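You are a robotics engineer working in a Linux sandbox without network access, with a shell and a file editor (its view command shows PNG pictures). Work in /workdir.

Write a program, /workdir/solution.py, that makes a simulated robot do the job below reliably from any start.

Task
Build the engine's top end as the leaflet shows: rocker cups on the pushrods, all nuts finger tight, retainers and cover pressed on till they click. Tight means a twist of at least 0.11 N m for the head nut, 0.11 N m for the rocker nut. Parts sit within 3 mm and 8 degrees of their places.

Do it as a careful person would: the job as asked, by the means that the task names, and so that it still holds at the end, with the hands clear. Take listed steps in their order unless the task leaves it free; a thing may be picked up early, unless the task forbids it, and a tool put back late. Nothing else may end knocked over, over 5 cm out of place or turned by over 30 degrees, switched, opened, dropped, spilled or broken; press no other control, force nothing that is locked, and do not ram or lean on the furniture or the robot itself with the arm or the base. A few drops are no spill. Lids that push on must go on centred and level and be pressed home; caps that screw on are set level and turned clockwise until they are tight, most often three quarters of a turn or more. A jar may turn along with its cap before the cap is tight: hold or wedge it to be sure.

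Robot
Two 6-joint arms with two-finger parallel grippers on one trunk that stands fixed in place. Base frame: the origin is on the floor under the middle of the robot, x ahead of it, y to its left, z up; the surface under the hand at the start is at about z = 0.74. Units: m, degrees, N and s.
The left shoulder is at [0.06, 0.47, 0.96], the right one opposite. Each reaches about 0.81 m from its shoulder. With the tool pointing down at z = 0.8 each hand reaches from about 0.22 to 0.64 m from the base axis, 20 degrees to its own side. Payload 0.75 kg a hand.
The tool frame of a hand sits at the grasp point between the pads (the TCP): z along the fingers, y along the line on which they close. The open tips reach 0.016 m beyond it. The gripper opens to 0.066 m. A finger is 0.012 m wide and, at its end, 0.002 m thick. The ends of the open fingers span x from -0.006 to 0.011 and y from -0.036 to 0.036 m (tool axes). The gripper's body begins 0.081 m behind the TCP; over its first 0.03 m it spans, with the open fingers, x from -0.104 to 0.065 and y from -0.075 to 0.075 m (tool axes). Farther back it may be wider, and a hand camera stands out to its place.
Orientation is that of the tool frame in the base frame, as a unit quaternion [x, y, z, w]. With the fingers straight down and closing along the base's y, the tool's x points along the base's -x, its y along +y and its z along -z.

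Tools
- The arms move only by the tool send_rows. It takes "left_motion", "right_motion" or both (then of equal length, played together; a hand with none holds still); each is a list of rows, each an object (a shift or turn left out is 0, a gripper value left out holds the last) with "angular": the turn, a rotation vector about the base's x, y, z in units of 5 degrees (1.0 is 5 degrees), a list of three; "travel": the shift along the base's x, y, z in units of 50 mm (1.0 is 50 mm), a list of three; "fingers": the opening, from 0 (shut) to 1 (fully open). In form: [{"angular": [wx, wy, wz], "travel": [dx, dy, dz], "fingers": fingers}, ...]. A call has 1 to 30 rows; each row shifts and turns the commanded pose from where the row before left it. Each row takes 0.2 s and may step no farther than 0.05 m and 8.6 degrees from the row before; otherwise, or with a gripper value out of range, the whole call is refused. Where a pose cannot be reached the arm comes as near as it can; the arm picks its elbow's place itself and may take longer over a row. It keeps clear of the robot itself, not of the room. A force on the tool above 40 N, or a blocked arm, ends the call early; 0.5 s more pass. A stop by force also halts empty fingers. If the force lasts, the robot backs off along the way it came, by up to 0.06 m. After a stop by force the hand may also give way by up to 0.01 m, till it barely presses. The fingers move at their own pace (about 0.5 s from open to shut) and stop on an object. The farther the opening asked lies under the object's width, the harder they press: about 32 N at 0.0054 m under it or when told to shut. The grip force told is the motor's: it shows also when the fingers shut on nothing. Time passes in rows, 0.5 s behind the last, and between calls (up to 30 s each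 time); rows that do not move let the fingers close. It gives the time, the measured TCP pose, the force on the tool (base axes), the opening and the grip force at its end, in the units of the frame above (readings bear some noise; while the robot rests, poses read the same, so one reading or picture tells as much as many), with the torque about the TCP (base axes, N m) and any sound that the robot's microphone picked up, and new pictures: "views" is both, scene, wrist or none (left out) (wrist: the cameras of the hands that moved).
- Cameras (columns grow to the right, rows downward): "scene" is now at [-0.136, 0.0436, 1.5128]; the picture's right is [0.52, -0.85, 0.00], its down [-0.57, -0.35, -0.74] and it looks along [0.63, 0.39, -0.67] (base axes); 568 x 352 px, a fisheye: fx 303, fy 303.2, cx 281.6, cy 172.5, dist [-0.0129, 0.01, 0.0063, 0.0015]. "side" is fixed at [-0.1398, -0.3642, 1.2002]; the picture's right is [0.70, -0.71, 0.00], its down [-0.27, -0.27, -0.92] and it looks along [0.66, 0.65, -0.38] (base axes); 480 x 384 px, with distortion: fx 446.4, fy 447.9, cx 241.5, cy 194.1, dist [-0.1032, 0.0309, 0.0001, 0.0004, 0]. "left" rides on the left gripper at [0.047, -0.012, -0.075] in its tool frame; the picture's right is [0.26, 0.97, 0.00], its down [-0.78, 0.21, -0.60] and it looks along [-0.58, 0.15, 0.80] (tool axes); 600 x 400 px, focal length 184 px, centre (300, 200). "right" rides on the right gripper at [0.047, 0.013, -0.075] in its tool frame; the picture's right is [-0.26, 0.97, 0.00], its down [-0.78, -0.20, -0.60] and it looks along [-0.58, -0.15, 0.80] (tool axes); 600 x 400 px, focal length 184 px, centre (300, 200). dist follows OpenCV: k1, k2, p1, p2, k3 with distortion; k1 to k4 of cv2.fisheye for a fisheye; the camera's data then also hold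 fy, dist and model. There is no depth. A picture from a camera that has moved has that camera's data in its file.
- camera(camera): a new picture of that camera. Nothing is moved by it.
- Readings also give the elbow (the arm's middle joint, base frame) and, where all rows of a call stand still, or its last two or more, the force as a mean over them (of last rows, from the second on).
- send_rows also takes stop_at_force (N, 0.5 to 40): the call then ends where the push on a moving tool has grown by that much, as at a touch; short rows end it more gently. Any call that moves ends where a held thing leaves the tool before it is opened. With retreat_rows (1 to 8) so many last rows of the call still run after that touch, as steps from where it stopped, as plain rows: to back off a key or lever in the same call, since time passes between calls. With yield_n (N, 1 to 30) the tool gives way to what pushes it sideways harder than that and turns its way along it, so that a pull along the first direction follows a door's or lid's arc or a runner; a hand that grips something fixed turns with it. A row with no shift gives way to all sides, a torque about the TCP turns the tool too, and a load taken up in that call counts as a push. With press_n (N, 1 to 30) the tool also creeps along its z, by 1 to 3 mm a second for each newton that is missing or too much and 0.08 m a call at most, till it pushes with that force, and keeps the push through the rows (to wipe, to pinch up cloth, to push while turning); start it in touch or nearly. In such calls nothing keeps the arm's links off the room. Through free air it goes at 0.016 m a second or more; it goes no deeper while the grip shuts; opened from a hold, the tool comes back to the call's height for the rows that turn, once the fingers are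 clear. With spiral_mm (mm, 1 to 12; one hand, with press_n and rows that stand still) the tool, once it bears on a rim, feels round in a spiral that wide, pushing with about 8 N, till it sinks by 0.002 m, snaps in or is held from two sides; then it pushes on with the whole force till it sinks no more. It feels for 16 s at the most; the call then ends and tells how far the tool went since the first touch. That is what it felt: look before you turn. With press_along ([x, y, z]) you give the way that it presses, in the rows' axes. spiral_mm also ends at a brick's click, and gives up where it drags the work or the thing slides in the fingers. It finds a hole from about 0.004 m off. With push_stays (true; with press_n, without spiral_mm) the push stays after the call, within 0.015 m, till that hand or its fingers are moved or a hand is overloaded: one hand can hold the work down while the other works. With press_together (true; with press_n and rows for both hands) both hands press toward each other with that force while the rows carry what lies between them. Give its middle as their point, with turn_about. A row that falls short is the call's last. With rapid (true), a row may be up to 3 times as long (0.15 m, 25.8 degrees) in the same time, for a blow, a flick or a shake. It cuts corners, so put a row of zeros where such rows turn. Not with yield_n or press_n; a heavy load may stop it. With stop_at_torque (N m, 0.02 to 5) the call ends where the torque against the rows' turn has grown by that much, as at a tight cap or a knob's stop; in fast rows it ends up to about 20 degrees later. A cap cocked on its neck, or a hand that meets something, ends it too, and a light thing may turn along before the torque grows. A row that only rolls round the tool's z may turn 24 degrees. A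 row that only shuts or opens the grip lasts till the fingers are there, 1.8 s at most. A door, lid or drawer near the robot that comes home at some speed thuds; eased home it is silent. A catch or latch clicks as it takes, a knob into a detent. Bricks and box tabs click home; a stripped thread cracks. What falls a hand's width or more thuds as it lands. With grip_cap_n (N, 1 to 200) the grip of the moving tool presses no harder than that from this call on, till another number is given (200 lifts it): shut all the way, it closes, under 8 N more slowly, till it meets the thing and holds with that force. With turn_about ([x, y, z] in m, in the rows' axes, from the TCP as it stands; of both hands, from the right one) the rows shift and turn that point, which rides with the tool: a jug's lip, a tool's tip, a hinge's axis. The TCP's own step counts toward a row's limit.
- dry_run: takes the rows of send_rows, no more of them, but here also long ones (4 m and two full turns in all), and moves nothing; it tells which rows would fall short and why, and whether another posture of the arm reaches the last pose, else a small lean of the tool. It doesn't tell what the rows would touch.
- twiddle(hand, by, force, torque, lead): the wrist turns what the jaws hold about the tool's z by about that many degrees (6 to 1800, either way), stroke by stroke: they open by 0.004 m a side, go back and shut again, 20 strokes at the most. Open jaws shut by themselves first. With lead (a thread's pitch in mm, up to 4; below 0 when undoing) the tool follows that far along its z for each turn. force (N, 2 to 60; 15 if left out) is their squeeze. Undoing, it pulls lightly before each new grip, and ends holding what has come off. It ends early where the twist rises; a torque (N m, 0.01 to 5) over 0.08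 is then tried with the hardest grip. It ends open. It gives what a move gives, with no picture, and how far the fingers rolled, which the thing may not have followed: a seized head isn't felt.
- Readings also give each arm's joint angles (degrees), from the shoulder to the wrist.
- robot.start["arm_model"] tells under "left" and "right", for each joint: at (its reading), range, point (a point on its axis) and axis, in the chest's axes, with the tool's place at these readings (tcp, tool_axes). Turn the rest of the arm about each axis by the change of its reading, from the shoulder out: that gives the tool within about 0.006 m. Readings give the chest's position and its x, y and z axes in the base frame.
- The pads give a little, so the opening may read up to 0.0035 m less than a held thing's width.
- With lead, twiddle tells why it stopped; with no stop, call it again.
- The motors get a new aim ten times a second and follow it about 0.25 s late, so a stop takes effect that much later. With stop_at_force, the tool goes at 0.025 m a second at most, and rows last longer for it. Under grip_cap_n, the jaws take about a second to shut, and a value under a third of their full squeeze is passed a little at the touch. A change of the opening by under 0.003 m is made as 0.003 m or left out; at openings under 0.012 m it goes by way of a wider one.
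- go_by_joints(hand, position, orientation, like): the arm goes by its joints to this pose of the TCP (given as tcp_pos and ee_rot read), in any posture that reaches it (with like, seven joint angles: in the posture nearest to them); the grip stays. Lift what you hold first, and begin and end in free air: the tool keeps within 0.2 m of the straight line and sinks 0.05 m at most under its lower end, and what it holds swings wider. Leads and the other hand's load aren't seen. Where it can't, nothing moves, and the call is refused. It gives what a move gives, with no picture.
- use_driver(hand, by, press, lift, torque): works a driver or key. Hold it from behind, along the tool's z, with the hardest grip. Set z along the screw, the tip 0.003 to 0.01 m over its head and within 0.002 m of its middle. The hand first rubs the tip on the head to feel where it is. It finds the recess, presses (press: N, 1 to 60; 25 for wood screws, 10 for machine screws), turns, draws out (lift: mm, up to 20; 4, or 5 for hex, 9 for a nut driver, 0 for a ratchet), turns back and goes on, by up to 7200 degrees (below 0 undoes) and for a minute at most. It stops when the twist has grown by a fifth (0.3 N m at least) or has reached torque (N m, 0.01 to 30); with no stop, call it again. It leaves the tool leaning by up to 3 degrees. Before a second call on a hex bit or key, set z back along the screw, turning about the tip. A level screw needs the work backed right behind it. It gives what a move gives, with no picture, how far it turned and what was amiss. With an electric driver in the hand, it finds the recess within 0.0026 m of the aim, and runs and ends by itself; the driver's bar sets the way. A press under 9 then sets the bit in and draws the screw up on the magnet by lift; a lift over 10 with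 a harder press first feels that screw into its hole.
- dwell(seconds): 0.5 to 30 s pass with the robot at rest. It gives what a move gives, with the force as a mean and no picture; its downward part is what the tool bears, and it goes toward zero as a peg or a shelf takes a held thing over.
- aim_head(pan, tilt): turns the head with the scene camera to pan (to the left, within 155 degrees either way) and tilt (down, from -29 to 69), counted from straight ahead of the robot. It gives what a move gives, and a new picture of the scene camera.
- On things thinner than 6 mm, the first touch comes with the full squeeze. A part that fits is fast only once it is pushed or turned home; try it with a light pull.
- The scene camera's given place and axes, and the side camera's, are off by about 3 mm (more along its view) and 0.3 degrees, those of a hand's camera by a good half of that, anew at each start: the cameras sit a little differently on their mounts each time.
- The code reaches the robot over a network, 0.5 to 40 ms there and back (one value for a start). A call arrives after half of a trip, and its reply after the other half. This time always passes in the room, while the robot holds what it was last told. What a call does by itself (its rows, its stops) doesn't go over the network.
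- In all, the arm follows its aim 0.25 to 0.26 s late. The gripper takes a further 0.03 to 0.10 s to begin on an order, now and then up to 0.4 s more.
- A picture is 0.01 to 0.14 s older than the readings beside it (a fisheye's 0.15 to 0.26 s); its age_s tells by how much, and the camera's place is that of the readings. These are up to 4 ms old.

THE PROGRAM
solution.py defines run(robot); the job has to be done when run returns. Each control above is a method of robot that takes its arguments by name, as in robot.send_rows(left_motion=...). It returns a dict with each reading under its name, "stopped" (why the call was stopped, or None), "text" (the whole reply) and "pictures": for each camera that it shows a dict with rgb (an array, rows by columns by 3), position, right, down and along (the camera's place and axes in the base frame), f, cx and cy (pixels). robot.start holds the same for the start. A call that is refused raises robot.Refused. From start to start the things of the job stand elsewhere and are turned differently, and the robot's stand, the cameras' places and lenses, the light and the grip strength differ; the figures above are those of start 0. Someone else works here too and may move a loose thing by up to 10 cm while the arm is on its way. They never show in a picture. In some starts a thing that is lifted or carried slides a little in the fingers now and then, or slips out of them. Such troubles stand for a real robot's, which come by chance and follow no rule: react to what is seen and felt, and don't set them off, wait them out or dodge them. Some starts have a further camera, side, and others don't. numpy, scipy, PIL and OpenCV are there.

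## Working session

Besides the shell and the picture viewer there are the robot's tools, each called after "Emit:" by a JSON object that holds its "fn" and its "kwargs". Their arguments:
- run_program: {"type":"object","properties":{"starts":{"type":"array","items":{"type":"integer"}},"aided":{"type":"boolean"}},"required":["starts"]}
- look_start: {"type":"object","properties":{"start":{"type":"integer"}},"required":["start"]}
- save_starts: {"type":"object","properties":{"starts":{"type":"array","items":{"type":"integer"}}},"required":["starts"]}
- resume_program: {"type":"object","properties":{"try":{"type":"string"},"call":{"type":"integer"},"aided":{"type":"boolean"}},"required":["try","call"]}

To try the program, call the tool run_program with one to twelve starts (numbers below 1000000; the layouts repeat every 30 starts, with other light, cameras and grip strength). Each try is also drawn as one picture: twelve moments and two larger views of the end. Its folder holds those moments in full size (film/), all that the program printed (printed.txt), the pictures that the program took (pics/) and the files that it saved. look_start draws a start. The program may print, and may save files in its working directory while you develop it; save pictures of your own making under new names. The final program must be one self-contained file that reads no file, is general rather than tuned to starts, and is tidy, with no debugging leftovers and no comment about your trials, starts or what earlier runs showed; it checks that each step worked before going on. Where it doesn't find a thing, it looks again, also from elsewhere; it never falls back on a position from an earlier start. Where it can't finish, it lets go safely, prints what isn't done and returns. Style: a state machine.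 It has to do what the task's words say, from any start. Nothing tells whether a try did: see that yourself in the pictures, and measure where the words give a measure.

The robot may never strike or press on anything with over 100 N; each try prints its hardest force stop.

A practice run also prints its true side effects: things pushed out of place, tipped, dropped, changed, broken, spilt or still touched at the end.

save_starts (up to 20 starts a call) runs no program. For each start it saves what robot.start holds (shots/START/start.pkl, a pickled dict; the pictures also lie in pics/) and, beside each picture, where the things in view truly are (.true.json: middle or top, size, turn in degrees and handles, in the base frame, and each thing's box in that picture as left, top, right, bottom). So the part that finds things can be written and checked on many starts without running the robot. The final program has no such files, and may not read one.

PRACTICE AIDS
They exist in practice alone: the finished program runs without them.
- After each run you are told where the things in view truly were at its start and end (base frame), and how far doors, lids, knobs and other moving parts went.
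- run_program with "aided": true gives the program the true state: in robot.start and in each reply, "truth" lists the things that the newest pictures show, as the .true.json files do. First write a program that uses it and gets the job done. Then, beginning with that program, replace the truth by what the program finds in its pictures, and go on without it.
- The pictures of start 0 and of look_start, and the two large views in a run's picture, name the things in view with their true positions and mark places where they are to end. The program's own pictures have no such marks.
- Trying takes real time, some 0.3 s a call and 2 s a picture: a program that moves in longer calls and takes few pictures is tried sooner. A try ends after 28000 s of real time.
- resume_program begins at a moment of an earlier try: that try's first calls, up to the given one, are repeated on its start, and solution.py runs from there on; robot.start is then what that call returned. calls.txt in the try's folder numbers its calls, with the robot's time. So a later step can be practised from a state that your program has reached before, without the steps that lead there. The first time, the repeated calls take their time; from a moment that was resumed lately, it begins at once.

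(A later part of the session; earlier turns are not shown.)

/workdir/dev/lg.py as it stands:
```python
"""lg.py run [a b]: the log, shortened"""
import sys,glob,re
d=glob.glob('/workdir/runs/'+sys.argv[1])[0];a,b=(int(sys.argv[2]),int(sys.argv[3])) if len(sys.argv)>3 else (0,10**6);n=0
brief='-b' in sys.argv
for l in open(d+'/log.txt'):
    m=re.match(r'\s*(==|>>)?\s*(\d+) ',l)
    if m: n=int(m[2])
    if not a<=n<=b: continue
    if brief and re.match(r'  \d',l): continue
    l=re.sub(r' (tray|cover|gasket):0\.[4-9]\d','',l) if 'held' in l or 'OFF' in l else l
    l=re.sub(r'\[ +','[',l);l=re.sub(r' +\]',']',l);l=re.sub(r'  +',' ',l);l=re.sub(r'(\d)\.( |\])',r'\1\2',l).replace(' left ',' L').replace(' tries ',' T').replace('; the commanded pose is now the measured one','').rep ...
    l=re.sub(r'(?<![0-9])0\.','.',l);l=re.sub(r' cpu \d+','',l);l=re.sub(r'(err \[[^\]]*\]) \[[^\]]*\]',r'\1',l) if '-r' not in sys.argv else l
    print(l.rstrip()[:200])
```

```bash
cd /workdir; python3 dev/lg.py 040_start65 464 500 | cut -c1-260 | head -80
```

```text
== 464 search rocker nut L3 T1
 465 t1106 travel err [.1 .3 -.8] F[1 -2 2] gap 66.1/0N tray:.60 rockern:.04
 found .53 [309.7 45.9 756.9] [89.2 14.2 14.9] lean 90 0s
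 466 t1113 travel err [-.3 .5 -.6] F[0 0 0] gap 66.1/0N block:.40 tray:.77 head:.33 rockern:.52
 found .42 [310.1 44.4 757.2] [90.7 12.5 13.8] lean 91 0s
== 466 approach rocker nut L3 T2
 467 t1118 travel err [-1.3 -.9 .8] F[1 -2 -1] gap 24.6/0N tray:.68 rockern:.41
 SideGrip yaw 0 tilt -28 rake 0 [57 28 108 22 18 144] [314.2 31 756.9] [-87.9 -13.7 12.4]
== 467 search rocker nut L3 T2
 469 t1126 travel err [1 .4 -2.6] F[-2 5 0] gap 65.8/0N tray:.63 rockern:.04
 found .55 [310.1 45.5 756.9] [89.1 14.3 14.7] lean 90 0s
 470 t1133 travel err [.1 -.2 .5] F[-2 5 0] gap 65.8/0N block:.42 tray:.77 head:.31 rockern:.46
 found .40 [310.2 44.3 757.3] [90.8 13 14.3] lean 91 0s
 471 t1137 travel err [1 0 -.4] F[3 -5 0] gap 65.8/0N tray:.70 rockern:.56
 found .11 [206.5 39.5 747] [73.6 63.1 62.6] lean 91 0s
 473 t1146 travel err [.3 -.5 2.9] F[2 -3 0] gap 65.8/0N tray:.73 rockern:.42
 found .33 [214.1 -8.2 746.8] [88.7 16.1 16.1] lean 90 0s
 >> 475 Lhand out of reach, approached as far as the arm can: row 3 (row 3: the arm would meet the robot's body; short by .004 m and 4.0 degrees)
!! search: the arm was stopped on its way
== 477 recover rocker nut L3 T4
 479 t1157 fingers F[0 -3 0] gap 25.8/0N
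 480 t1158 line err [-.5 -.7 -1.9] F[1 -4 -2] gap 25.8/0N block:.50 tray:.70 head:.35 rockern:.15
== 480 approach rocker nut L3 T4
 >> 481 Lhand out of reach, approached as far as the arm can: row 12 (row 12: the arm would meet the robot's body; short by .003 m and 4.0 degrees)
!! approach: the arm was stopped on its way
 SideGrip yaw 180 tilt 48 rake 0 [78 46 71 -11 58 76] [219 -21.3 746.9] [-89.2 -16.1 16.1]
== 483 recover rocker nut L3 T5
 485 t1164 fingers F[0 -2 1] gap 25.8/0N
 486 t1165 line err [-.5 -.6 -.3] F[1 -4 -2] gap 25.8/0N block:.36 tray:.60 head:.22 rockern:.05
== 486 approach rocker nut L3 T5
 >> 487 Lhand out of reach, approached as far as the arm can: row 10 (row 10: the arm would meet the robot's body; short by .003 m and 7.0 degrees)
!! approach: the arm was stopped on its way
 SideGrip yaw 180 tilt 48 rake 0 [77 39 82 -6 42 57] [219 -21.3 746.9] [-89.2 -16.1 16.1]
== 489 recover rocker nut L3 T6
 491 t1170 fingers F[0 -1 0] gap 25.8/0N
 492 t1172 line err [-.4 -.6 -.6] F[1 -2 -1] gap 25.8/0N rockern:.06
== 492 approach rocker nut L3 T6
 >> 493 Lhand out of reach, approached as far as the arm can: row 5 (row 5: the arm would meet the robot's body; short by .005 m and 6.0 degrees)
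!! approach: the arm was stopped on its way
 SideGrip yaw 180 tilt 48 rake 0 [76 37 87 -5 34 49] [219 -21.3 746.9] [-89.2 -16.1 16.1]
== 495 recover rocker nut L3 T7
 497 t1176 fingers F[1 -1 -1] gap 25.8/0N
 498 t1177 line err [1.1 -.8 .1] F[2 -3 -2] gap 25.8/0N rockern:.07
== 498 approach rocker nut L3 T7
 >> 499 Lhand out of reach, approached as far as the arm can: row 5 (row 5: the arm would meet the robot's body; short by .003 m and 3.0 degrees)
!! approach: the arm was stopped on its way
 SideGrip yaw 180 tilt 48 rake 0 [76 34 94 -3 21 37] [219 -21.3 746.9] [-89.2 -16.1 16.1]
```

```bash
cd /workdir; wc -l src/*; cat src/e_arm.py
```

```text
   104 src/a_math.py
   147 src/b_shape.py
   240 src/c_parts.py
   227 src/d_vision.py
   200 src/e_arm.py
   250 src/f_world.py
   112 src/g_find.py
   188 src/h_hand.py
   131 src/i_survey.py
   148 src/j_plan.py
   546 src/k_work.py
  2293 total
# ------------------------------------------------------------------ the arm

MOVING = [0, 1, 3, 4, 5, 6]
WRIST = 200.0    # from the wrist's middle to the grasp point
GIVE = np.radians([0.14, 0.14, 0.13, 0.6, 0.4, 0.0])    # how far each joint bends per N m
REACH = 596.0    # from the shoulder to the wrist, short of a straight elbow


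class Chain:
    """The joints of the left arm, as the robot describes them."""

    def __init__(self, start):
        model = start["arm_model"]["left"]
        chest = frame(np.array(start["chest position"]) * 1000)
        self.rest = np.radians(model["at"])[MOVING]
        self.limits = np.radians(model["range"])[MOVING]
        self.points = carry(chest, np.array(model["point"])[MOVING] * 1000)
        self.axes = np.array([unit(model["axis"][j]) for j in MOVING])
        self.tool = chest @ frame(np.array(model["tcp"]) * 1000, Rotation.from_matrix(np.array(model["tool_axes"]).T).as_matrix())
        self.shoulder = self.points[1]

    def forward(self, q):
        """The tool's pose, and the motion that each joint gives it (base frame, about the grasp point)."""
        turn, shift, points, axes = np.eye(3), np.zeros(3), np.zeros((6, 3)), np.zeros((6, 3))
        for j in range(6):
            points[j], axes[j] = turn @ self.points[j] + shift, turn @ self.axes[j]
            turn = turn @ spin(self.axes[j] * (q[j] - self.rest[j]))
            shift = points[j] - turn @ self.points[j]
        pose = frame(shift, turn) @ self.tool
        return pose, np.c_[np.cross(axes, pose[:3, 3] - points), axes].T

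    def pose(self, q):
        return self.forward(q)[0]

    def loads(self, q):
        """How hard the hand's weight turns each joint: the lever, in units of 0.3 m."""
        pose, motions = self.forward(q)
        return -(motions[2] + np.cross(motions[3:].T, -120 * pose[:3, 2])[:, 2]) / 300

    def seed(self, pose):
        """Joint angles with the elbow up that bring the tool near to pose."""
        away = pose[:3, 3] - WRIST * pose[:3, 2] - self.shoulder
        bearing = math.atan2(away[1], away[0])
        bend = math.acos(min(norm(away) / 606, 0.99))
        rise = math.atan2(away[2], norm(away[:2]))
        return np.array([-bearing, 78.7 * DEG - bend - rise, 11.3 * DEG + 2 * bend, 0, 90 * DEG + rise - bend, wrap(facing(pose) - bearing)])


class Stiction:
    """How far the aim of each joint must lead before the joint follows; learnt from every free move."""

    def __init__(self, chain):
        self.chain = chain
        self.payload = 0.0
        self.terms = np.radians([[0, 0.2, -0.3, 0, -0.1, 0],         # sag
                                 [0, -1.0, 0, 0, -0.1, 0],           # sag by the hand's weight
                                 [0, -0.3, -0.2, -1.0, -0.7, 0],     # sag by the payload
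                                 [0.15, 0.45, 0.4, 0.15, 0.3, 0.2],  # friction
                                 [0, 0.5, 0.1, 0, 0.1, 0],           # friction by the hand's weight
                                 [0, 0.1, 0.05, 0.2, 0.1, 0]]).T     # friction by the payload
        sizes = [(0.3, 0.4, 0.2 if j < 3 else 0.8, 0.2, 0.25, 0.1 if j < 3 else 0.3) for j in range(6)]
        self.spread = np.array([np.diag(np.radians(size) ** 2) for size in sizes])

    def features(self, q, ways):
        loads, torques = self.chain.loads(q), -self.payload * self.chain.forward(q)[1][2] / 1000
        return np.c_[np.ones(6), loads, torques, ways, ways * abs(loads), ways * abs(torques)]

    def lead(self, q, ways):
        return (self.features(q, ways) * self.terms).sum(1)

    def learn(self, q, ways, leads):
        self.spread += np.diag(np.radians([0.025, 0.005, 0, 0.02, 0.005, 0]) ** 2)
        for j, feature in enumerate(self.features(q, ways)):
            if ways[j]:
                gain = self.spread[j] @ feature / (feature @ self.spread[j] @ feature + (0.17 * DEG) ** 2)
                self.terms[j] += gain * (leads[j] - feature @ self.terms[j])
                self.spread[j] -= np.outer(gain, feature @ self.spread[j])


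class Arm:
    """Moves the left arm by its joint angles, leading each joint's aim through its friction."""

    def __init__(self, robot):
        self.robot = robot
        self.chain = Chain(robot.start)
        self.stiction = Stiction(self.chain)
        self.clicks = 0
        self.take(robot.start)
        self.aim, self.commanded = self.q.copy(), self.chain.pose(self.q)
        self.owed = np.zeros(6)    # what each joint was asked for and has not yet followed

    def take(self, reply):
        """Notes a reply; the rounded joint angles are sharpened with the tool's pose."""
        q = np.radians(reply["left_joint angles"])[MOVING]
        read = frame(np.array(reply["left_tcp_pos"]) * 1000, Rotation.from_quat(reply["left_ee_rot"]).as_matrix())
        pose, motions = self.chain.forward(q)
        weights = np.r_[np.full(3, 1 / 0.06), np.full(3, 1 / (0.06 * DEG))]
        slope = np.r_[motions * weights[:, None], np.eye(6) / (0.04 * DEG)]
        self.q = q + np.linalg.lstsq(slope, np.r_[difference(read, pose) * weights, np.zeros(6)], rcond=None)[0]
        self.reply = reply
        self.gap = reply["left_finger_gap"] * 1000
        self.clicks += any(sound in str(reply.get("heard")) for sound in ("snap", "click"))
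        return reply

    def row(self, step):
        """The robot takes a row to 0.1 mm and 0.01 degrees; what is rounded off is made up in the next one."""
        shift, turn = step[:3].round(1), (step[3:] / DEG).round(2)
        self.commanded = nudged(self.commanded, np.r_[shift, turn * DEG])
        return {"travel": (shift / 50).tolist(), "angular": (turn / 5).tolist()}

    def rows(self, aims):
        rows = []
        for aim in aims:
            step = difference(self.chain.pose(aim), self.commanded)
            parts = int(max(norm(step[:3]) / 46, norm(step[3:]) / (8 * DEG))) + 1
            for share in np.arange(1, parts + 1) / parts:
                rows.append(self.row(difference(self.chain.pose(self.aim + share * (aim - self.aim)), self.commanded)))
            self.aim = aim
        return rows

    def send(self, rows, look=False, **options):
        """Tells whether the rows ran to their end."""
        for first in range(0, len(rows), 30):
            views = "wrist" if look and first + 30 >= len(rows) else "none"
            reply = self.take(self.robot.send_rows(left_motion=rows[first:first + 30], views=views, **options))
            if reply["stopped"] or "out of reach" in reply["text"]:
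                self.relax()
                return False
        return True

    def relax(self):
        """Aims the arm where it stands, so that it presses on nothing and its aim is known."""
        self.aim, self.owed = self.q + self.stiction.lead(self.q, np.zeros(6)), np.zeros(6)
        pose = self.commanded = self.chain.pose(self.aim)
        try:
            self.take(self.robot.go_by_joints(hand="left", position=(pose[:3, 3] / 1000).tolist(),
                                              orientation=Rotation.from_matrix(pose[:3, :3]).as_quat().tolist(),
                                              like=np.insert(np.degrees(self.q), 2, 0.0).tolist()))
        except self.robot.Refused:
            self.aim, self.commanded = self.q.copy(), self.chain.pose(self.q)

    def follow(self, path, opening=None, look=False, free=True):
        """Runs through a list of joint angles, one for each row; free says that the hand will touch nothing."""
        path, ways, aims = np.r_[[self.q], path], np.zeros(6), []
        fine = (np.ptp(path, axis=0) < 0.6 * DEG) & (self.owed * (path[-1] - path[0]) > 0)
        extra = self.owed * fine
        for q, step in zip(path[1:], np.diff(path, axis=0)):
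            ways = np.where(abs(step) > 1e-5, np.sign(step), ways)
            if not aims:
                aims.append(self.q + self.stiction.lead(self.q, 0.8 * ways))
            aims.append(q + self.stiction.lead(q, ways) + extra)
        rows = self.rows(aims) + [{}]
        if opening is not None:
            rows[len(rows) // 3]["fingers"] = opening / OPEN
        if not self.send(rows, look):
            return False
        stuck = free & (abs(self.q - path[0]) < 0.04 * DEG)
        self.owed = stuck * np.clip(extra + 0.7 * (path[-1] - self.q), -0.3 * DEG, 0.3 * DEG)
        if free:
            turned = ((self.q - path) * ways).max(0) > 0.15 * DEG
            asked = ((path[-1] - path) * ways).max(0) > 0.3 * DEG
            self.stiction.learn(self.q, ways * (turned | asked), self.aim - self.q)
        return True

    def fingers(self, opening, look=False, **options):
        self.send([{"fingers": opening / OPEN}], look, **options)

    def spiral(self):
        """Feels round for a hole under a light push, and lets up again."""
        self.take(self.robot.send_rows(left_motion=[{}] * 10, press_n=8, press_along=[0, 0, -1], spiral_mm=3, views="none"))
        self.relax()

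    def press(self, force):
        """Pushes straight down till it clicks or the push has grown to force. Each joint's aim leads by as much
        as the push bends it, so the tool neither leans nor drags sideways."""
        start, clicks = self.q, self.clicks
        pose, motions = self.chain.forward(start)
        torques = -motions[2] / 1000
        for push in range(4, 2 * force, 4):
            q = start + np.linalg.solve(motions, np.eye(6)[2]) * (self.chain.pose(self.q)[2, 3] - pose[2, 3])
            aim = q + self.stiction.lead(q, np.clip(20 * torques, -1, 1)) + GIVE * torques * push
            if not self.send(self.rows([aim]) + [{}] * 2) or self.clicks > clicks or self.reply["left_ft_force"][2] > force:
                break
        self.relax()

    def roll(self, angle, sink=0.0, opening=None, look=False, **options):
        """Turns the last joint alone to an angle, after opening the fingers or letting the aim sink."""
        motions = self.chain.forward(self.aim)[1]
        rows = [] if opening is None else [{"fingers": opening / OPEN}]
        rows += self.rows([self.aim - sink * np.linalg.solve(motions, np.eye(6)[2])] if sink else [])
        turn = angle - self.aim[5]
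        count = int(abs(turn) / (23 * DEG)) + 1
        axis = self.chain.forward(self.aim)[1][3:, 5]
        rows += [self.row(np.r_[0, 0, 0, axis * turn / count]) for _ in range(count)]
        self.aim = np.r_[self.aim[:5], angle]
        return self.send(rows + [{}] * 2, look, **options)

    def twist(self):
        """How hard the last joint turns clockwise."""
        return np.array(self.reply["left_ft_torque"]) @ self.chain.forward(self.q)[1][3:, 5]
```

```bash
cd /workdir; cat src/a_math.py src/b_shape.py
```

```text
import copy
import math

import cv2
import numpy as np
from scipy.spatial.transform import Rotation

# ------------------------------------------------------------------ poses (mm, radians)

DEG = math.pi / 180
UP = np.array([0.0, 0.0, 1.0])
norm = np.linalg.norm


def unit(v):
    return np.asarray(v, float) / (norm(v) + 1e-12)


def spin(vector):
    return cv2.Rodrigues(np.asarray(vector, float))[0]


def spin_vector(matrix):
    return Rotation.from_matrix(matrix).as_rotvec()


def swing(a, b, most=math.pi):
    """The shortest turn that takes the direction a to b, or by at most an angle toward it."""
    axis = np.cross(a, b)
    return spin(unit(axis) * min(most, math.atan2(norm(axis), np.dot(a, b))))


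def frame(origin=(0, 0, 0), axes=np.eye(3)):
    pose = np.eye(4)
    pose[:3, :3], pose[:3, 3] = axes, origin
    return pose


def flat(x=0.0, y=0.0, z=0.0, yaw=0.0):
    return frame((x, y, z), spin((0, 0, yaw)))


def inverse(pose):
    return frame(-pose[:3, :3].T @ pose[:3, 3], pose[:3, :3].T)


def carry(pose, points):
    return np.asarray(points, float) @ pose[:3, :3].T + pose[:3, 3]


def heading(pose):
    return math.atan2(pose[1, 0], pose[0, 0])


def facing(tool):
    """The heading toward which the hand's camera looks."""
    return math.atan2(-tool[0, 1], tool[1, 1])


def wrap(angle, period=2 * math.pi):
    return (angle + period / 2) % period - period / 2


def difference(pose, other):
    """The shift and the turn, in the outer frame, that lead from other to pose."""
    return np.r_[pose[:3, 3] - other[:3, 3], spin_vector(pose[:3, :3] @ other[:3, :3].T)]


def nudged(pose, change):
    return frame(pose[:3, 3] + change[:3], spin(change[3:]) @ pose[:3, :3])


def lean(pose):
    return math.acos(min(1.0, max(-1.0, pose[2, 2])))


def adjoint(pose):
    """Turns a motion given in a body's own frame into the same motion in the outer frame."""
    (x, y, z), axes = pose[:3, 3], pose[:3, :3]
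    result = np.zeros((6, 6))
    result[:3, :3] = result[3:, 3:] = axes
    result[:3, 3:] = np.array([[0, -z, y], [z, 0, -x], [-y, x, 0]]) @ axes
    return result


def raised(pose, height):
    return frame(pose[:3, 3] + height * UP, pose[:3, :3])


def slack(shift, turn, about=np.eye(4)):
    """Columns of one-sigma motions of a body: shifts (mm) along and turns (degrees)
    round the axes of the frame `about`, which is given in the body's own frame."""
    axes, origin = about[:3, :3], about[:3, 3]
    columns = [np.r_[axes[:, i] * s, 0, 0, 0] for i, s in enumerate(np.broadcast_to(shift, 3)) if s]
    columns += [np.r_[np.cross(origin, axes[:, i]), axes[:, i]] * t * DEG
                for i, t in enumerate(np.broadcast_to(turn, 3)) if t]
    return np.array(columns).T


def moved(pose, motion):
    """The pose after a small motion given in the body's own frame."""
    half = spin(motion[3:] / 2)
    return pose @ frame(half @ motion[:3], half @ half)


# ------------------------------------------------------------------ shapes


class Shape:
    """What a camera can see of a thing (edges, outlines of upright cylinders) and the room it fills."""

    def __init__(self):
        self.edges = np.zeros((0, 7))      # point, direction, length
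        self.outlines = np.zeros((0, 6))   # point on the axis, radius, side, length
        self.balls = np.zeros((0, 4))      # middle, radius
        self.boxes = []                    # pose, half sizes
        self.cylinders = []                # x, y, radius, bottom, top

    def line(self, a, b, step=3.0):
        a, b = np.array(a, float), np.array(b, float)
        length = norm(b - a)
        n = int(length / step + 0.63) or 1
        points = a + np.outer((np.arange(n) + 0.5) / n, b - a)
        self.edges = np.r_[self.edges, np.c_[points, np.tile(np.r_[unit(b - a), length / n], (n, 1))]]
        return self

    def path(self, corners, z, step=3.0):
        for a, b in zip(corners, list(corners[1:]) + [corners[0]]):
            self.line((*a, z), (*b, z), step)
        return self

    def rectangle(self, x0, x1, y0, y1, z, step=3.0):
        return self.path([(x0, y0), (x1, y0), (x1, y1), (x0, y1)], z, step)

    def ring(self, x, y, z, r, n=14):
        a = (np.arange(n) + 0.5) * 2 * math.pi / n
        c, s = np.cos(a), np.sin(a)
        self.edges = np.r_[self.edges, np.c_[x + r * c, y + r * s, z + 0 * a, -s, c, 0 * a, 0 * a + 2 * math.pi * r / n]]
        return self

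    def solid(self, x0, x1, y0, y1, z0, z1):
        self.boxes.append((flat((x0 + x1) / 2, (y0 + y1) / 2, (z0 + z1) / 2), np.array([x1 - x0, y1 - y0, z1 - z0]) / 2))
        return self

    def box(self, x0, x1, y0, y1, z0, z1, step=3.0, foot=True):
        self.solid(x0, x1, y0, y1, z0, z1).rectangle(x0, x1, y0, y1, z1, step)
        if foot:
            self.rectangle(x0, x1, y0, y1, z0, step)
        if z1 - z0 > 12:
            for x in (x0, x1):
                for y in (y0, y1):
                    self.line((x, y, z0), (x, y, z1), step)
        return self

    def rod(self, x, y, r, z0, z1, top=True, foot=False, step=2.0):
        self.cylinders.append((x, y, r, z0, z1))
        n = int((z1 - z0) / step + 0.63) or 1
        for side in (-1, 1):
            rows = [(x, y, z0 + (i + 0.5) * (z1 - z0) / n, r, side, (z1 - z0) / n) for i in range(n)]
            self.outlines = np.r_[self.outlines, rows]
        for z, wanted in ((z1, top), (z0, foot)):
            if wanted:
                self.ring(x, y, z, r, 12 if r < 5.2 else 24)
        return self

    def ball(self, z, r):
        self.balls = np.r_[self.balls, [(0, 0, z, r)]]
        return self

    def add(self, other, pose=np.eye(4), seen=True):
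        """Takes in another shape that stands upright at pose."""
        if seen:
            e, o = other.edges, other.outlines
            self.edges = np.r_[self.edges, np.c_[carry(pose, e[:, :3]), e[:, 3:6] @ pose[:3, :3].T, e[:, 6]]]
            self.outlines = np.r_[self.outlines, np.c_[carry(pose, o[:, :3]), o[:, 3:]]]
            self.balls = np.r_[self.balls, np.c_[carry(pose, other.balls[:, :3]), other.balls[:, 3]]]
        self.boxes += [(pose @ p, h) for p, h in other.boxes]
        for x, y, r, z0, z1 in other.cylinders:
            x, y, z = carry(pose, (x, y, z0))
            self.cylinders.append((x, y, r, z, z + z1 - z0))
        return self

    def contour(self, eye):
        """Points, directions and lengths of all edges and outlines, as seen from eye."""
        o = self.outlines
        away = eye[:2] - o[:, :2]
        far = np.maximum(norm(away, axis=1), 1e-6)
        angle = np.arctan2(away[:, 1], away[:, 0]) + o[:, 4] * np.arccos(np.minimum(o[:, 3] / far, 1))
        points = o[:, :3] + o[:, 3:4] * np.c_[np.cos(angle), np.sin(angle), 0 * angle]
        rows = [self.edges, np.c_[points, np.tile(UP, (len(o), 1)), o[:, 5] * (far > 1.3 * o[:, 3])]]
        for *middle, r in self.balls:
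            axes = np.linalg.svd([eye - middle])[2]
            rim = Shape().ring(0, 0, 0, r, 16).edges
            rows.append(np.c_[middle + rim[:, :2] @ axes[1:], rim[:, 3:5] @ axes[1:], 2 * rim[:, 6]])
        rows = np.concatenate(rows)
        return rows[:, :3], rows[:, 3:6], rows[:, 6]

    def hides(self, eye, points, grow=-0.3):
        """Which of the points lie behind this shape, seen from eye."""
        hidden = np.zeros(len(points), bool)
        for pose, half in self.boxes:
            start = (eye - pose[:3, 3]) @ pose[:3, :3]
            ray = (points - eye) @ pose[:3, :3] + 1e-9
            a, b = (-half - grow - start) / ray, (half + grow - start) / ray
            enter, leave = np.minimum(a, b).max(1), np.maximum(a, b).min(1)
            hidden |= (enter < leave) & (enter < 1) & (leave > 0)
        if self.cylinders:
            x, y, r, z0, z1 = np.array(self.cylinders).T
            ray = (points - eye)[:, :, None] + 1e-9
            dx, dy = eye[0] - x, eye[1] - y
            aa = ray[:, 0] ** 2 + ray[:, 1] ** 2
            bb = (ray[:, 0] * dx + ray[:, 1] * dy) / aa
            root = np.sqrt(np.maximum(bb ** 2 - (dx ** 2 + dy ** 2 - (r + grow) ** 2) / aa, 0))
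            a, b = (z0 - grow - eye[2]) / ray[:, 2], (z1 + grow - eye[2]) / ray[:, 2]
            enter, leave = np.maximum(-bb - root, np.minimum(a, b)), np.minimum(-bb + root, np.maximum(a, b))
            hidden |= ((enter < leave) & (enter < 1) & (leave > 0)).any(1)
        return hidden

    def skin(self):
        """Points on the edges of its solids."""
        points = [np.zeros((0, 3))]
        for pose, half in self.boxes:
            grid = np.stack(np.meshgrid(*[np.linspace(-h, h, int(h / 8) + 2) for h in half]), -1).reshape(-1, 3)
            points.append(carry(pose, grid[(abs(grid) > half - 1e-6).sum(1) >= 2]))
        a = np.arange(8) * math.pi / 4
        for x, y, r, z0, z1 in self.cylinders:
            points += [np.c_[x + r * np.cos(a), y + r * np.sin(a), 0 * a + z] for z in np.linspace(z0, z1, int((z1 - z0) / 15) + 2)]
        return np.concatenate(points)

    def top(self, points):
        """The height of the shape over each point; far below where it is not over it."""
        best = np.full(len(points), -1e6)
        for pose, half in self.boxes:
            inside = (abs((points - pose[:3, 3]) @ pose[:3, :2]) < half[:2]).all(1)
            best[inside] = np.maximum(best[inside], pose[2, 3] + half[2])
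        for x, y, r, _, z in self.cylinders:
            inside = np.hypot(points[:, 0] - x, points[:, 1] - y) < r
            best[inside] = np.maximum(best[inside], z)
        return best

    def distance(self, points):
        """How far each point is from the shape; below zero inside it."""
        best = np.full(len(points), 1e6)
        for pose, half in self.boxes:
            d = abs((points - pose[:3, 3]) @ pose[:3, :3]) - half
            best = np.minimum(best, norm(np.maximum(d, 0), axis=1) + np.minimum(d.max(1), 0))
        for x, y, r, z0, z1 in self.cylinders:
            d = np.c_[np.hypot(points[:, 0] - x, points[:, 1] - y) - r, abs(points[:, 2] - (z0 + z1) / 2) - (z1 - z0) / 2]
            best = np.minimum(best, norm(np.maximum(d, 0), axis=1) + np.minimum(d.max(1), 0))
        return best
```

```bash
cd /workdir; cat src/c_parts.py
```

```text
# ------------------------------------------------------------------ the kit
# The engine's parts share their axes: x along the long side, y toward the pushrods, z up from the part's foot.

TABLE = 740.0
STUDS = [(-54, -43), (54, 43), (54, -43), (-54, 43)]
DOWEL_HOLES = [(-54, -10), (54, -10)]
VALVES = [(-21.2, -24.2), (21.2, -24.2)]
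ROCKER_STUDS = [(-21.2, 0), (21.2, 0)]
PUSHROD_HOLES = [(-21.1, 26.3), (21.1, 26.3)]
DECK = 82.0
STUD = 41.2
HEAD = 30.3


def hexagon(radius):
    return [(radius * math.cos(i * math.pi / 3), radius * math.sin(i * math.pi / 3)) for i in range(6)]


def block_shape():
    """Its origin lies on the deck."""
    shape = Shape().solid(-62, 62, -52, 52, -75, 0).rectangle(-62, 62, -52, 52, 0, 4).ring(0, -15, 0, 28.1, 40)
    shape.solid(-68.9, 68.9, -57.8, 57.8, -63, -9.5).rectangle(-68.9, 68.9, -57.8, 57.8, -9.5, 4)
    shape.solid(-88.8, 88.8, -74.2, 74.2, -DECK, -74.9).rectangle(-88.8, 88.8, -74.2, 74.2, -74.9, 5)
    for x, y in STUDS:
        shape.rod(x, y, 3.6, 0, STUD).ring(math.copysign(79.3, x), math.copysign(64.3, y), -69.9, 4.7)
    for x, y in DOWEL_HOLES:
        shape.ring(x, y, 0, 5.2)
    for x, y in PUSHROD_HOLES:
        shape.ring(x, y, 0, 3.7)
    return shape


def gasket_shape():
    shape = Shape().rectangle(-62, 62, -52, 52, 2).ring(0, -15, 2, 27.5, 40)
    shape.solid(-62, 62, 12.5, 52, 0, 2).solid(-62, 62, -52, -42.5, 0, 2)
    shape.solid(-62, -27.5, -52, 52, 0, 2).solid(27.5, 62, -52, 52, 0, 2)
    for holes, radius in ((STUDS, 4.7), (DOWEL_HOLES, 5.4), (PUSHROD_HOLES, 4.95)):
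        for x, y in holes:
            shape.ring(x, y, 2, radius)
    return shape


def head_shape():
    top = Shape().solid(-69, 69, -58, 58, -HEAD + 2, -0.5).rectangle(-69, 69, -58, 58, -0.5, 4)
    top.solid(-62, 62, -52, 52, -HEAD, 0).solid(-11, 11, -66, -57, -27, -5)
    top.solid(-34.3, 34.3, -41, 41, 0, 5.4).rectangle(-34.3, 34.3, -41, 41, 5.4).box(-28.1, 28.1, -8, 8, 5.4, 24.2, foot=False)
    for holes, z, radius in ((STUDS, 0.3, 4.75), (DOWEL_HOLES, 0.3, 5.45), (PUSHROD_HOLES, 5.5, 3.7)):
        for x, y in holes:
            top.ring(x, y, z, radius)
    for x, y in ROCKER_STUDS:
        top.rod(x, y, 6.05, 24.2, 41.8).rod(x, y, 2.9, 41.8, 57.9)
    for x, y in VALVES:
        top.rod(x, y, 6.2, 5.4, 12.6, foot=True).rod(x, y, 2.85, 12.6, 37.5)
    return Shape().add(top, flat(z=HEAD))


def nut_shape(radius, bore, height, flange=0.0):
    shape = Shape().path(hexagon(radius), height, 2).path(hexagon(bore), height, 2)
    shape.cylinders.append((0, 0, radius * 0.87, 0, height))
    for x, y in hexagon(radius):
        shape.line((x, y, 2 if flange else 0), (x, y, height), 2)
    if flange:
        shape.cylinders.append((0, 0, flange, 0, 1))
    return shape.ring(0, 0, 0.8, flange, 20) if flange else shape.path(hexagon(radius), 0, 2)


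def rocker_shape():
    shape = Shape().rod(0, 0, 7.45, 2.5, 12, foot=True).rod(0, 25.1, 7.4, 0, 12, foot=True).ring(0, 25.1, 15, 3.9)
    shape.ring(0, 0, 12, 3.15).ring(0, 0, 2.5, 3.15).ring(0, 25.1, 0, 3.7)
    for side in (-1, 1):
        for z in (2.7, 12):
            shape.line((side * 6.4, -6, z), (side * 3.5, -30.9, z), 2).line((side * 6.4, 6, z), (side * 6.1, 21, z), 2)
        shape.line((side * 3.5, -30.9, 1), (side * 3.5, -30.9, 12), 2).line((side * 3.3, -30, 0), (side * 3.3, -22, 0), 2)
    shape.line((-3.5, -30.9, 12), (3.5, -30.9, 12), 2)
    shape.cylinders.append((0, 25.1, 3.9, 0, 15))
    return shape.solid(-3.5, 3.5, -30.9, -22, 0, 12).solid(-4.3, 4.3, -23, 0, 2.7, 12).solid(-6.1, 6.1, -7, 25, 2.7, 12)


def rod_shape(*sections):
    shape = Shape().ball(3, 2.9).ball(107, 2.9)
    for z0, z1 in sections:
        shape.rod(0, 0, 2.9, z0, z1, top=False, step=3)
    return shape


def tray_shape():
    """Its origin lies on the board, in the middle of the row of head nuts."""
    shape = Shape().rectangle(-120.6, 126.5, -29.4, 207, 0, 6).solid(-120.6, 126.5, -29.4, 207, -10, 0)
    for x in (-87, -37):
        shape.ring(x, 180, 7, 5.3).ring(x, 120, 5, 5)
    for x in (33, 88):
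        shape.ring(x, 180, 34.7, 3.6)
    return shape.box(8, 113, 159.7, 200, 0, 34.7, 4).box(-111.8, -12, 159.4, 197, 0, 7, 4, foot=False)


def leaflet_shape():
    """Its origin lies in the middle of the lower edge; it leans back toward y."""
    shape = Shape()
    corners = [(-210, 0, 0), (210, 0, 0), (210, 145, 262), (-210, 145, 262)]
    for a, b in zip(corners, corners[1:] + corners[:1]):
        shape.line(a, b, 8)
    shape.boxes.append((frame((0, 75, 129), spin((math.atan2(262, 145), 0, 0))), np.array([210, 150, 0.5])))
    return shape.solid(-210, 210, 0, 190, 0, 0.5)


def disc(radius, z, inner=0.0):
    """Points spread over a level disc or ring."""
    i = np.arange(24)
    r = np.sqrt(inner ** 2 + (radius ** 2 - inner ** 2) * (i + 0.5) / 24)
    return np.c_[r * np.cos(2.4 * i), r * np.sin(2.4 * i), 0 * r + z]


def resting(skin, up):
    """The pose of a shape that lies on level ground, its middle over the origin, with a direction of its own upward."""
    axes = swing(up, UP)
    points = skin @ axes.T
    return frame(-np.r_[(points.min(0) + points.max(0))[:2] / 2, points[:, 2].min()], axes)


SIDE = (0.0, 1.0, 0.0)


class Kind:
    """A sort of thing: how it looks, and how the fingers take it."""

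    def __init__(self, name, shape, height, period=None, rest=0.0, tints=(), width=0.0, closings=None,
                 at=(0.0, 0.0), low=0.0, pinch=(3.3, 15.0), spare=12.0, force=200, tilt=0, weight=0.0, pitch=0.0, clicks=False,
                 rise=30.0, ups=(UP,), even=False, topple=18):
        self.name, self.shape, self.height = name, shape, height
        self.skin = shape.skin()
        self.size = np.ptp(self.skin, axis=0).max()
        self.middle = (self.skin.min(0) + self.skin.max(0)) / 2
        self.period = period and period * DEG    # the turn after which it looks the same; None if it is round
        self.keyed = (period or 0) >= 180        # it goes on one way round only
        self.rest = rest                         # height of its origin over the table, where it is laid out
        self.tints = tints                       # colour, points that show it, weight
        self.width = width                       # between the pads
        self.closings = closings                 # headings of the line on which the fingers close; None for any
        self.at = np.array([*at, 0.0])           # the middle of the grip, seen from above
        self.low = low                           # how far over its origin the fingertips stay
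        self.pinch = np.array([pinch[0], 0.0, pinch[1]])    # the point of the tool that comes over or on that middle
        self.spare = spare                       # the fingers come this much wider than the part
        self.force = force
        self.tilt = tilt                         # the best lean of the hand, in degrees
        self.weight = weight
        self.rise = rise                         # that frees it from what it stands in
        self.pitch = pitch                       # of its thread
        self.clicks = clicks                     # it is pressed on till it clicks
        self.rests = [resting(self.skin, up) for up in ups]    # the ways in which it may come to lie
        self.even = even                         # its two ends are alike
        self.topple = topple * DEG               # let go at this lean from a way of lying, it still settles into it
        self.over_end = frame((0, 0, height), np.diag([1.0, -1.0, -1.0]))


BLOCK = Kind("block", block_shape(), STUD, 360, DECK, [("metal", disc(50, 0), 1), ("blue", disc(95, -75, 70), 4)])
TRAY = Kind("tray", tray_shape(), 35, 360, 10, [("wood", disc(115, 0), 1)], at=(3, 89))
LEAFLET = Kind("leaflet", leaflet_shape(), 262, 360, 0, [("paper", disc(60, 40) * (2.5, 0.3, 1), 1)])
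STAND = Kind("stand", Shape().solid(-60, 60, -50, 50, -14, 0), 0, 180, 14)
GASKET = Kind("gasket", gasket_shape(), 2, 360, 14, [("copper", disc(55, 2), 1)],
              39.5, (90, 270), (0, 32.25), -3.5, (3.0, 12.0), 9.0, 14)
CYLINDER_HEAD = Kind("head", head_shape(), 89, 360, 0, [("metal", disc(60, HEAD), 1), ("table", disc(110, 0, 90), 0.5)],
                     55.5, (0, 180), (0, -1.5), HEAD + 8, (3.3, 12.0), 11.0, tilt=32, weight=7.0)
COVER = Kind("cover", Shape().box(-38, 38, -44, 44, 0, 74).rod(0, 0, 14, 74, 88.8, foot=True), 88.8, 180, 0,
             [("red", disc(40, 55), 1)], 28, low=75.5, pinch=(2.0, 10.0), spare=16.0, clicks=True, ups=(UP, SIDE, (1, 0, 0)))
DOWEL = Kind("dowel", Shape().rod(0, 0, 4.9, 0.6, 19.2, top=False, foot=True).ring(0, 0, 20, 4.25, 16), 20, width=10, low=11,
             ups=(UP, SIDE), even=True, topple=12)
HEAD_NUT = Kind("head nut", nut_shape(7.35, 4.85, 22, 8.55), 22, 60, width=13, closings=range(30, 360, 60), low=7, pinch=(0.0, 8.0),
                pitch=1.25, ups=(UP, (0, 1, -0.1)))
SPRING = Kind("spring", Shape().rod(0, 0, 9.5, 1, 22.4, foot=True).ring(0, 0, 22.4, 7.7, 20), 22, width=19.5, low=9, pinch=(2.5, 10.0),
              ups=(UP, SIDE), even=True)
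RETAINER = Kind("retainer", Shape().rod(0, 0, 9.9, 0, 7.8, foot=True).ring(0, 0, 7.8, 3.5), 8, width=19.8, low=3.0, clicks=True,
                ups=(UP, SIDE), even=True, topple=36)
PUSHROD = Kind("pushrod", rod_shape((3, 107)), 110, width=6, low=85, pinch=(3.0, 7.0), spare=14.0, rise=50.0, ups=(SIDE,), even=True, topple=45)
ROCKER = Kind("rocker", rocker_shape(), 15, 360, width=14.9, closings=(0, 180), low=2.5, pinch=(3.0, 12.0), spare=11.0,
              ups=(UP, (1, 0, 0), (-1, 0, 0), (0, 0.06, -1)), topple=36)
ROCKER_NUT = Kind("rocker nut", nut_shape(7.95, 3.55, 14), 14, 60, width=13.8, closings=range(30, 360, 60), low=3, pinch=(0.0, 10.0),
                  pitch=1.0, ups=(UP, SIDE), even=True)
ROD_ENDS = rod_shape((3, 21), (98, 107))

TRAY_PLACES = {
    DOWEL: [(-87, 180), (-37, 180)],
    HEAD_NUT: [(-87, 0), (-29, 0), (29, 0), (87, 0)],
    SPRING: [(-87, 120), (-37, 120)],
    RETAINER: [(-87, 60), (-37, 60)],
    PUSHROD: [(33, 180), (88, 180)],
    ROCKER: [(23, 90.7), (68, 90.7)],
    ROCKER_NUT: [(110, 60), (110, 120)],
}

# ------------------------------------------------------------------ the hand (tool frame)

OPEN = 66.0
TIP = 15.6
TIP_CORNERS = np.array([(-1.5, 0, TIP), (8.2, 0, TIP)])


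def finger_section(z):
    """Back and front of a finger at z, and where its inner and outer face lie beyond half the gap."""
    up = TIP - z
    return -1.5 - 0.35 * up, 8.2 + 0.207 * up, 0.094 * up, 2.2 + 0.42 * up


def finger_points(levels):
    sections = [(finger_section(z), z) for z in levels]
    return np.array([(x, y, z) for (back, front, inner, outer), z in sections
                     for x in np.linspace(back, front, 4) for y in (inner, outer)])


FINGER = finger_points((TIP, 12, 8, 4, 0, -5, -10, -16, -22, -29, -36, -44, -55))
KNUCKLE = np.array([(x, y, z) for y in (7, 17, 27) for x, z in
                    ((22, -43), (28, -45), (32, -52), (31, -59), (26, -64), (26, -70), (-27, -70), (-27, -55))], float)
BODY = np.r_[np.mgrid[-104:66:13, -75:76:15, -81:-80].reshape(3, -1).T,
             np.array([(x, y, z) for z in (-110, -150, -190) for x in (-104, -50, 10, 65) for y in (-75, 0, 75)]),
             np.array([(x, y, z) for x, z in ((35, -70), (48, -66), (62, -62), (72, -80)) for y in (-34, -12, 10)])]


def both_sides(points, gap):
    return [(points + (0, gap / 2, 0)) * (1, side, 1) for side in (-1, 1)]


def hand_points(gap):
    """Points all over the hand, and the room that each of them stands for."""
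    points = np.concatenate(both_sides(FINGER, gap) + both_sides(KNUCKLE, gap) + [BODY])
    return points, np.interp(points[:, 2], (-70, -36, 0), (10, 3, 0))


def finger_shape(gap):
    """The edges of the fingers that the hand's camera sees against the room."""
    shape = Shape()
    for side in (-1, 1):
        y = gap / 2
        shape.line((-1.5, side * y, TIP), (8.2, side * y, TIP), 1.5)
        shape.line((-1.5, side * y, TIP), (-19.2, side * (y + 4.75), -35), 2.5)
        shape.line((8.2, side * (y + 2.2), TIP), (16.0, side * (y + 18.05), -22), 2.5)
    return shape


def pointing(yaw, tilt=0.0, roll=0.0):
    """Tool axes with the fingers down, the camera looking toward yaw, and the fingers leaning that way by tilt."""
    return spin(yaw * UP) @ spin((0, -tilt, 0)) @ spin((roll, 0, 0)) @ np.diag([-1.0, 1.0, -1.0])
```

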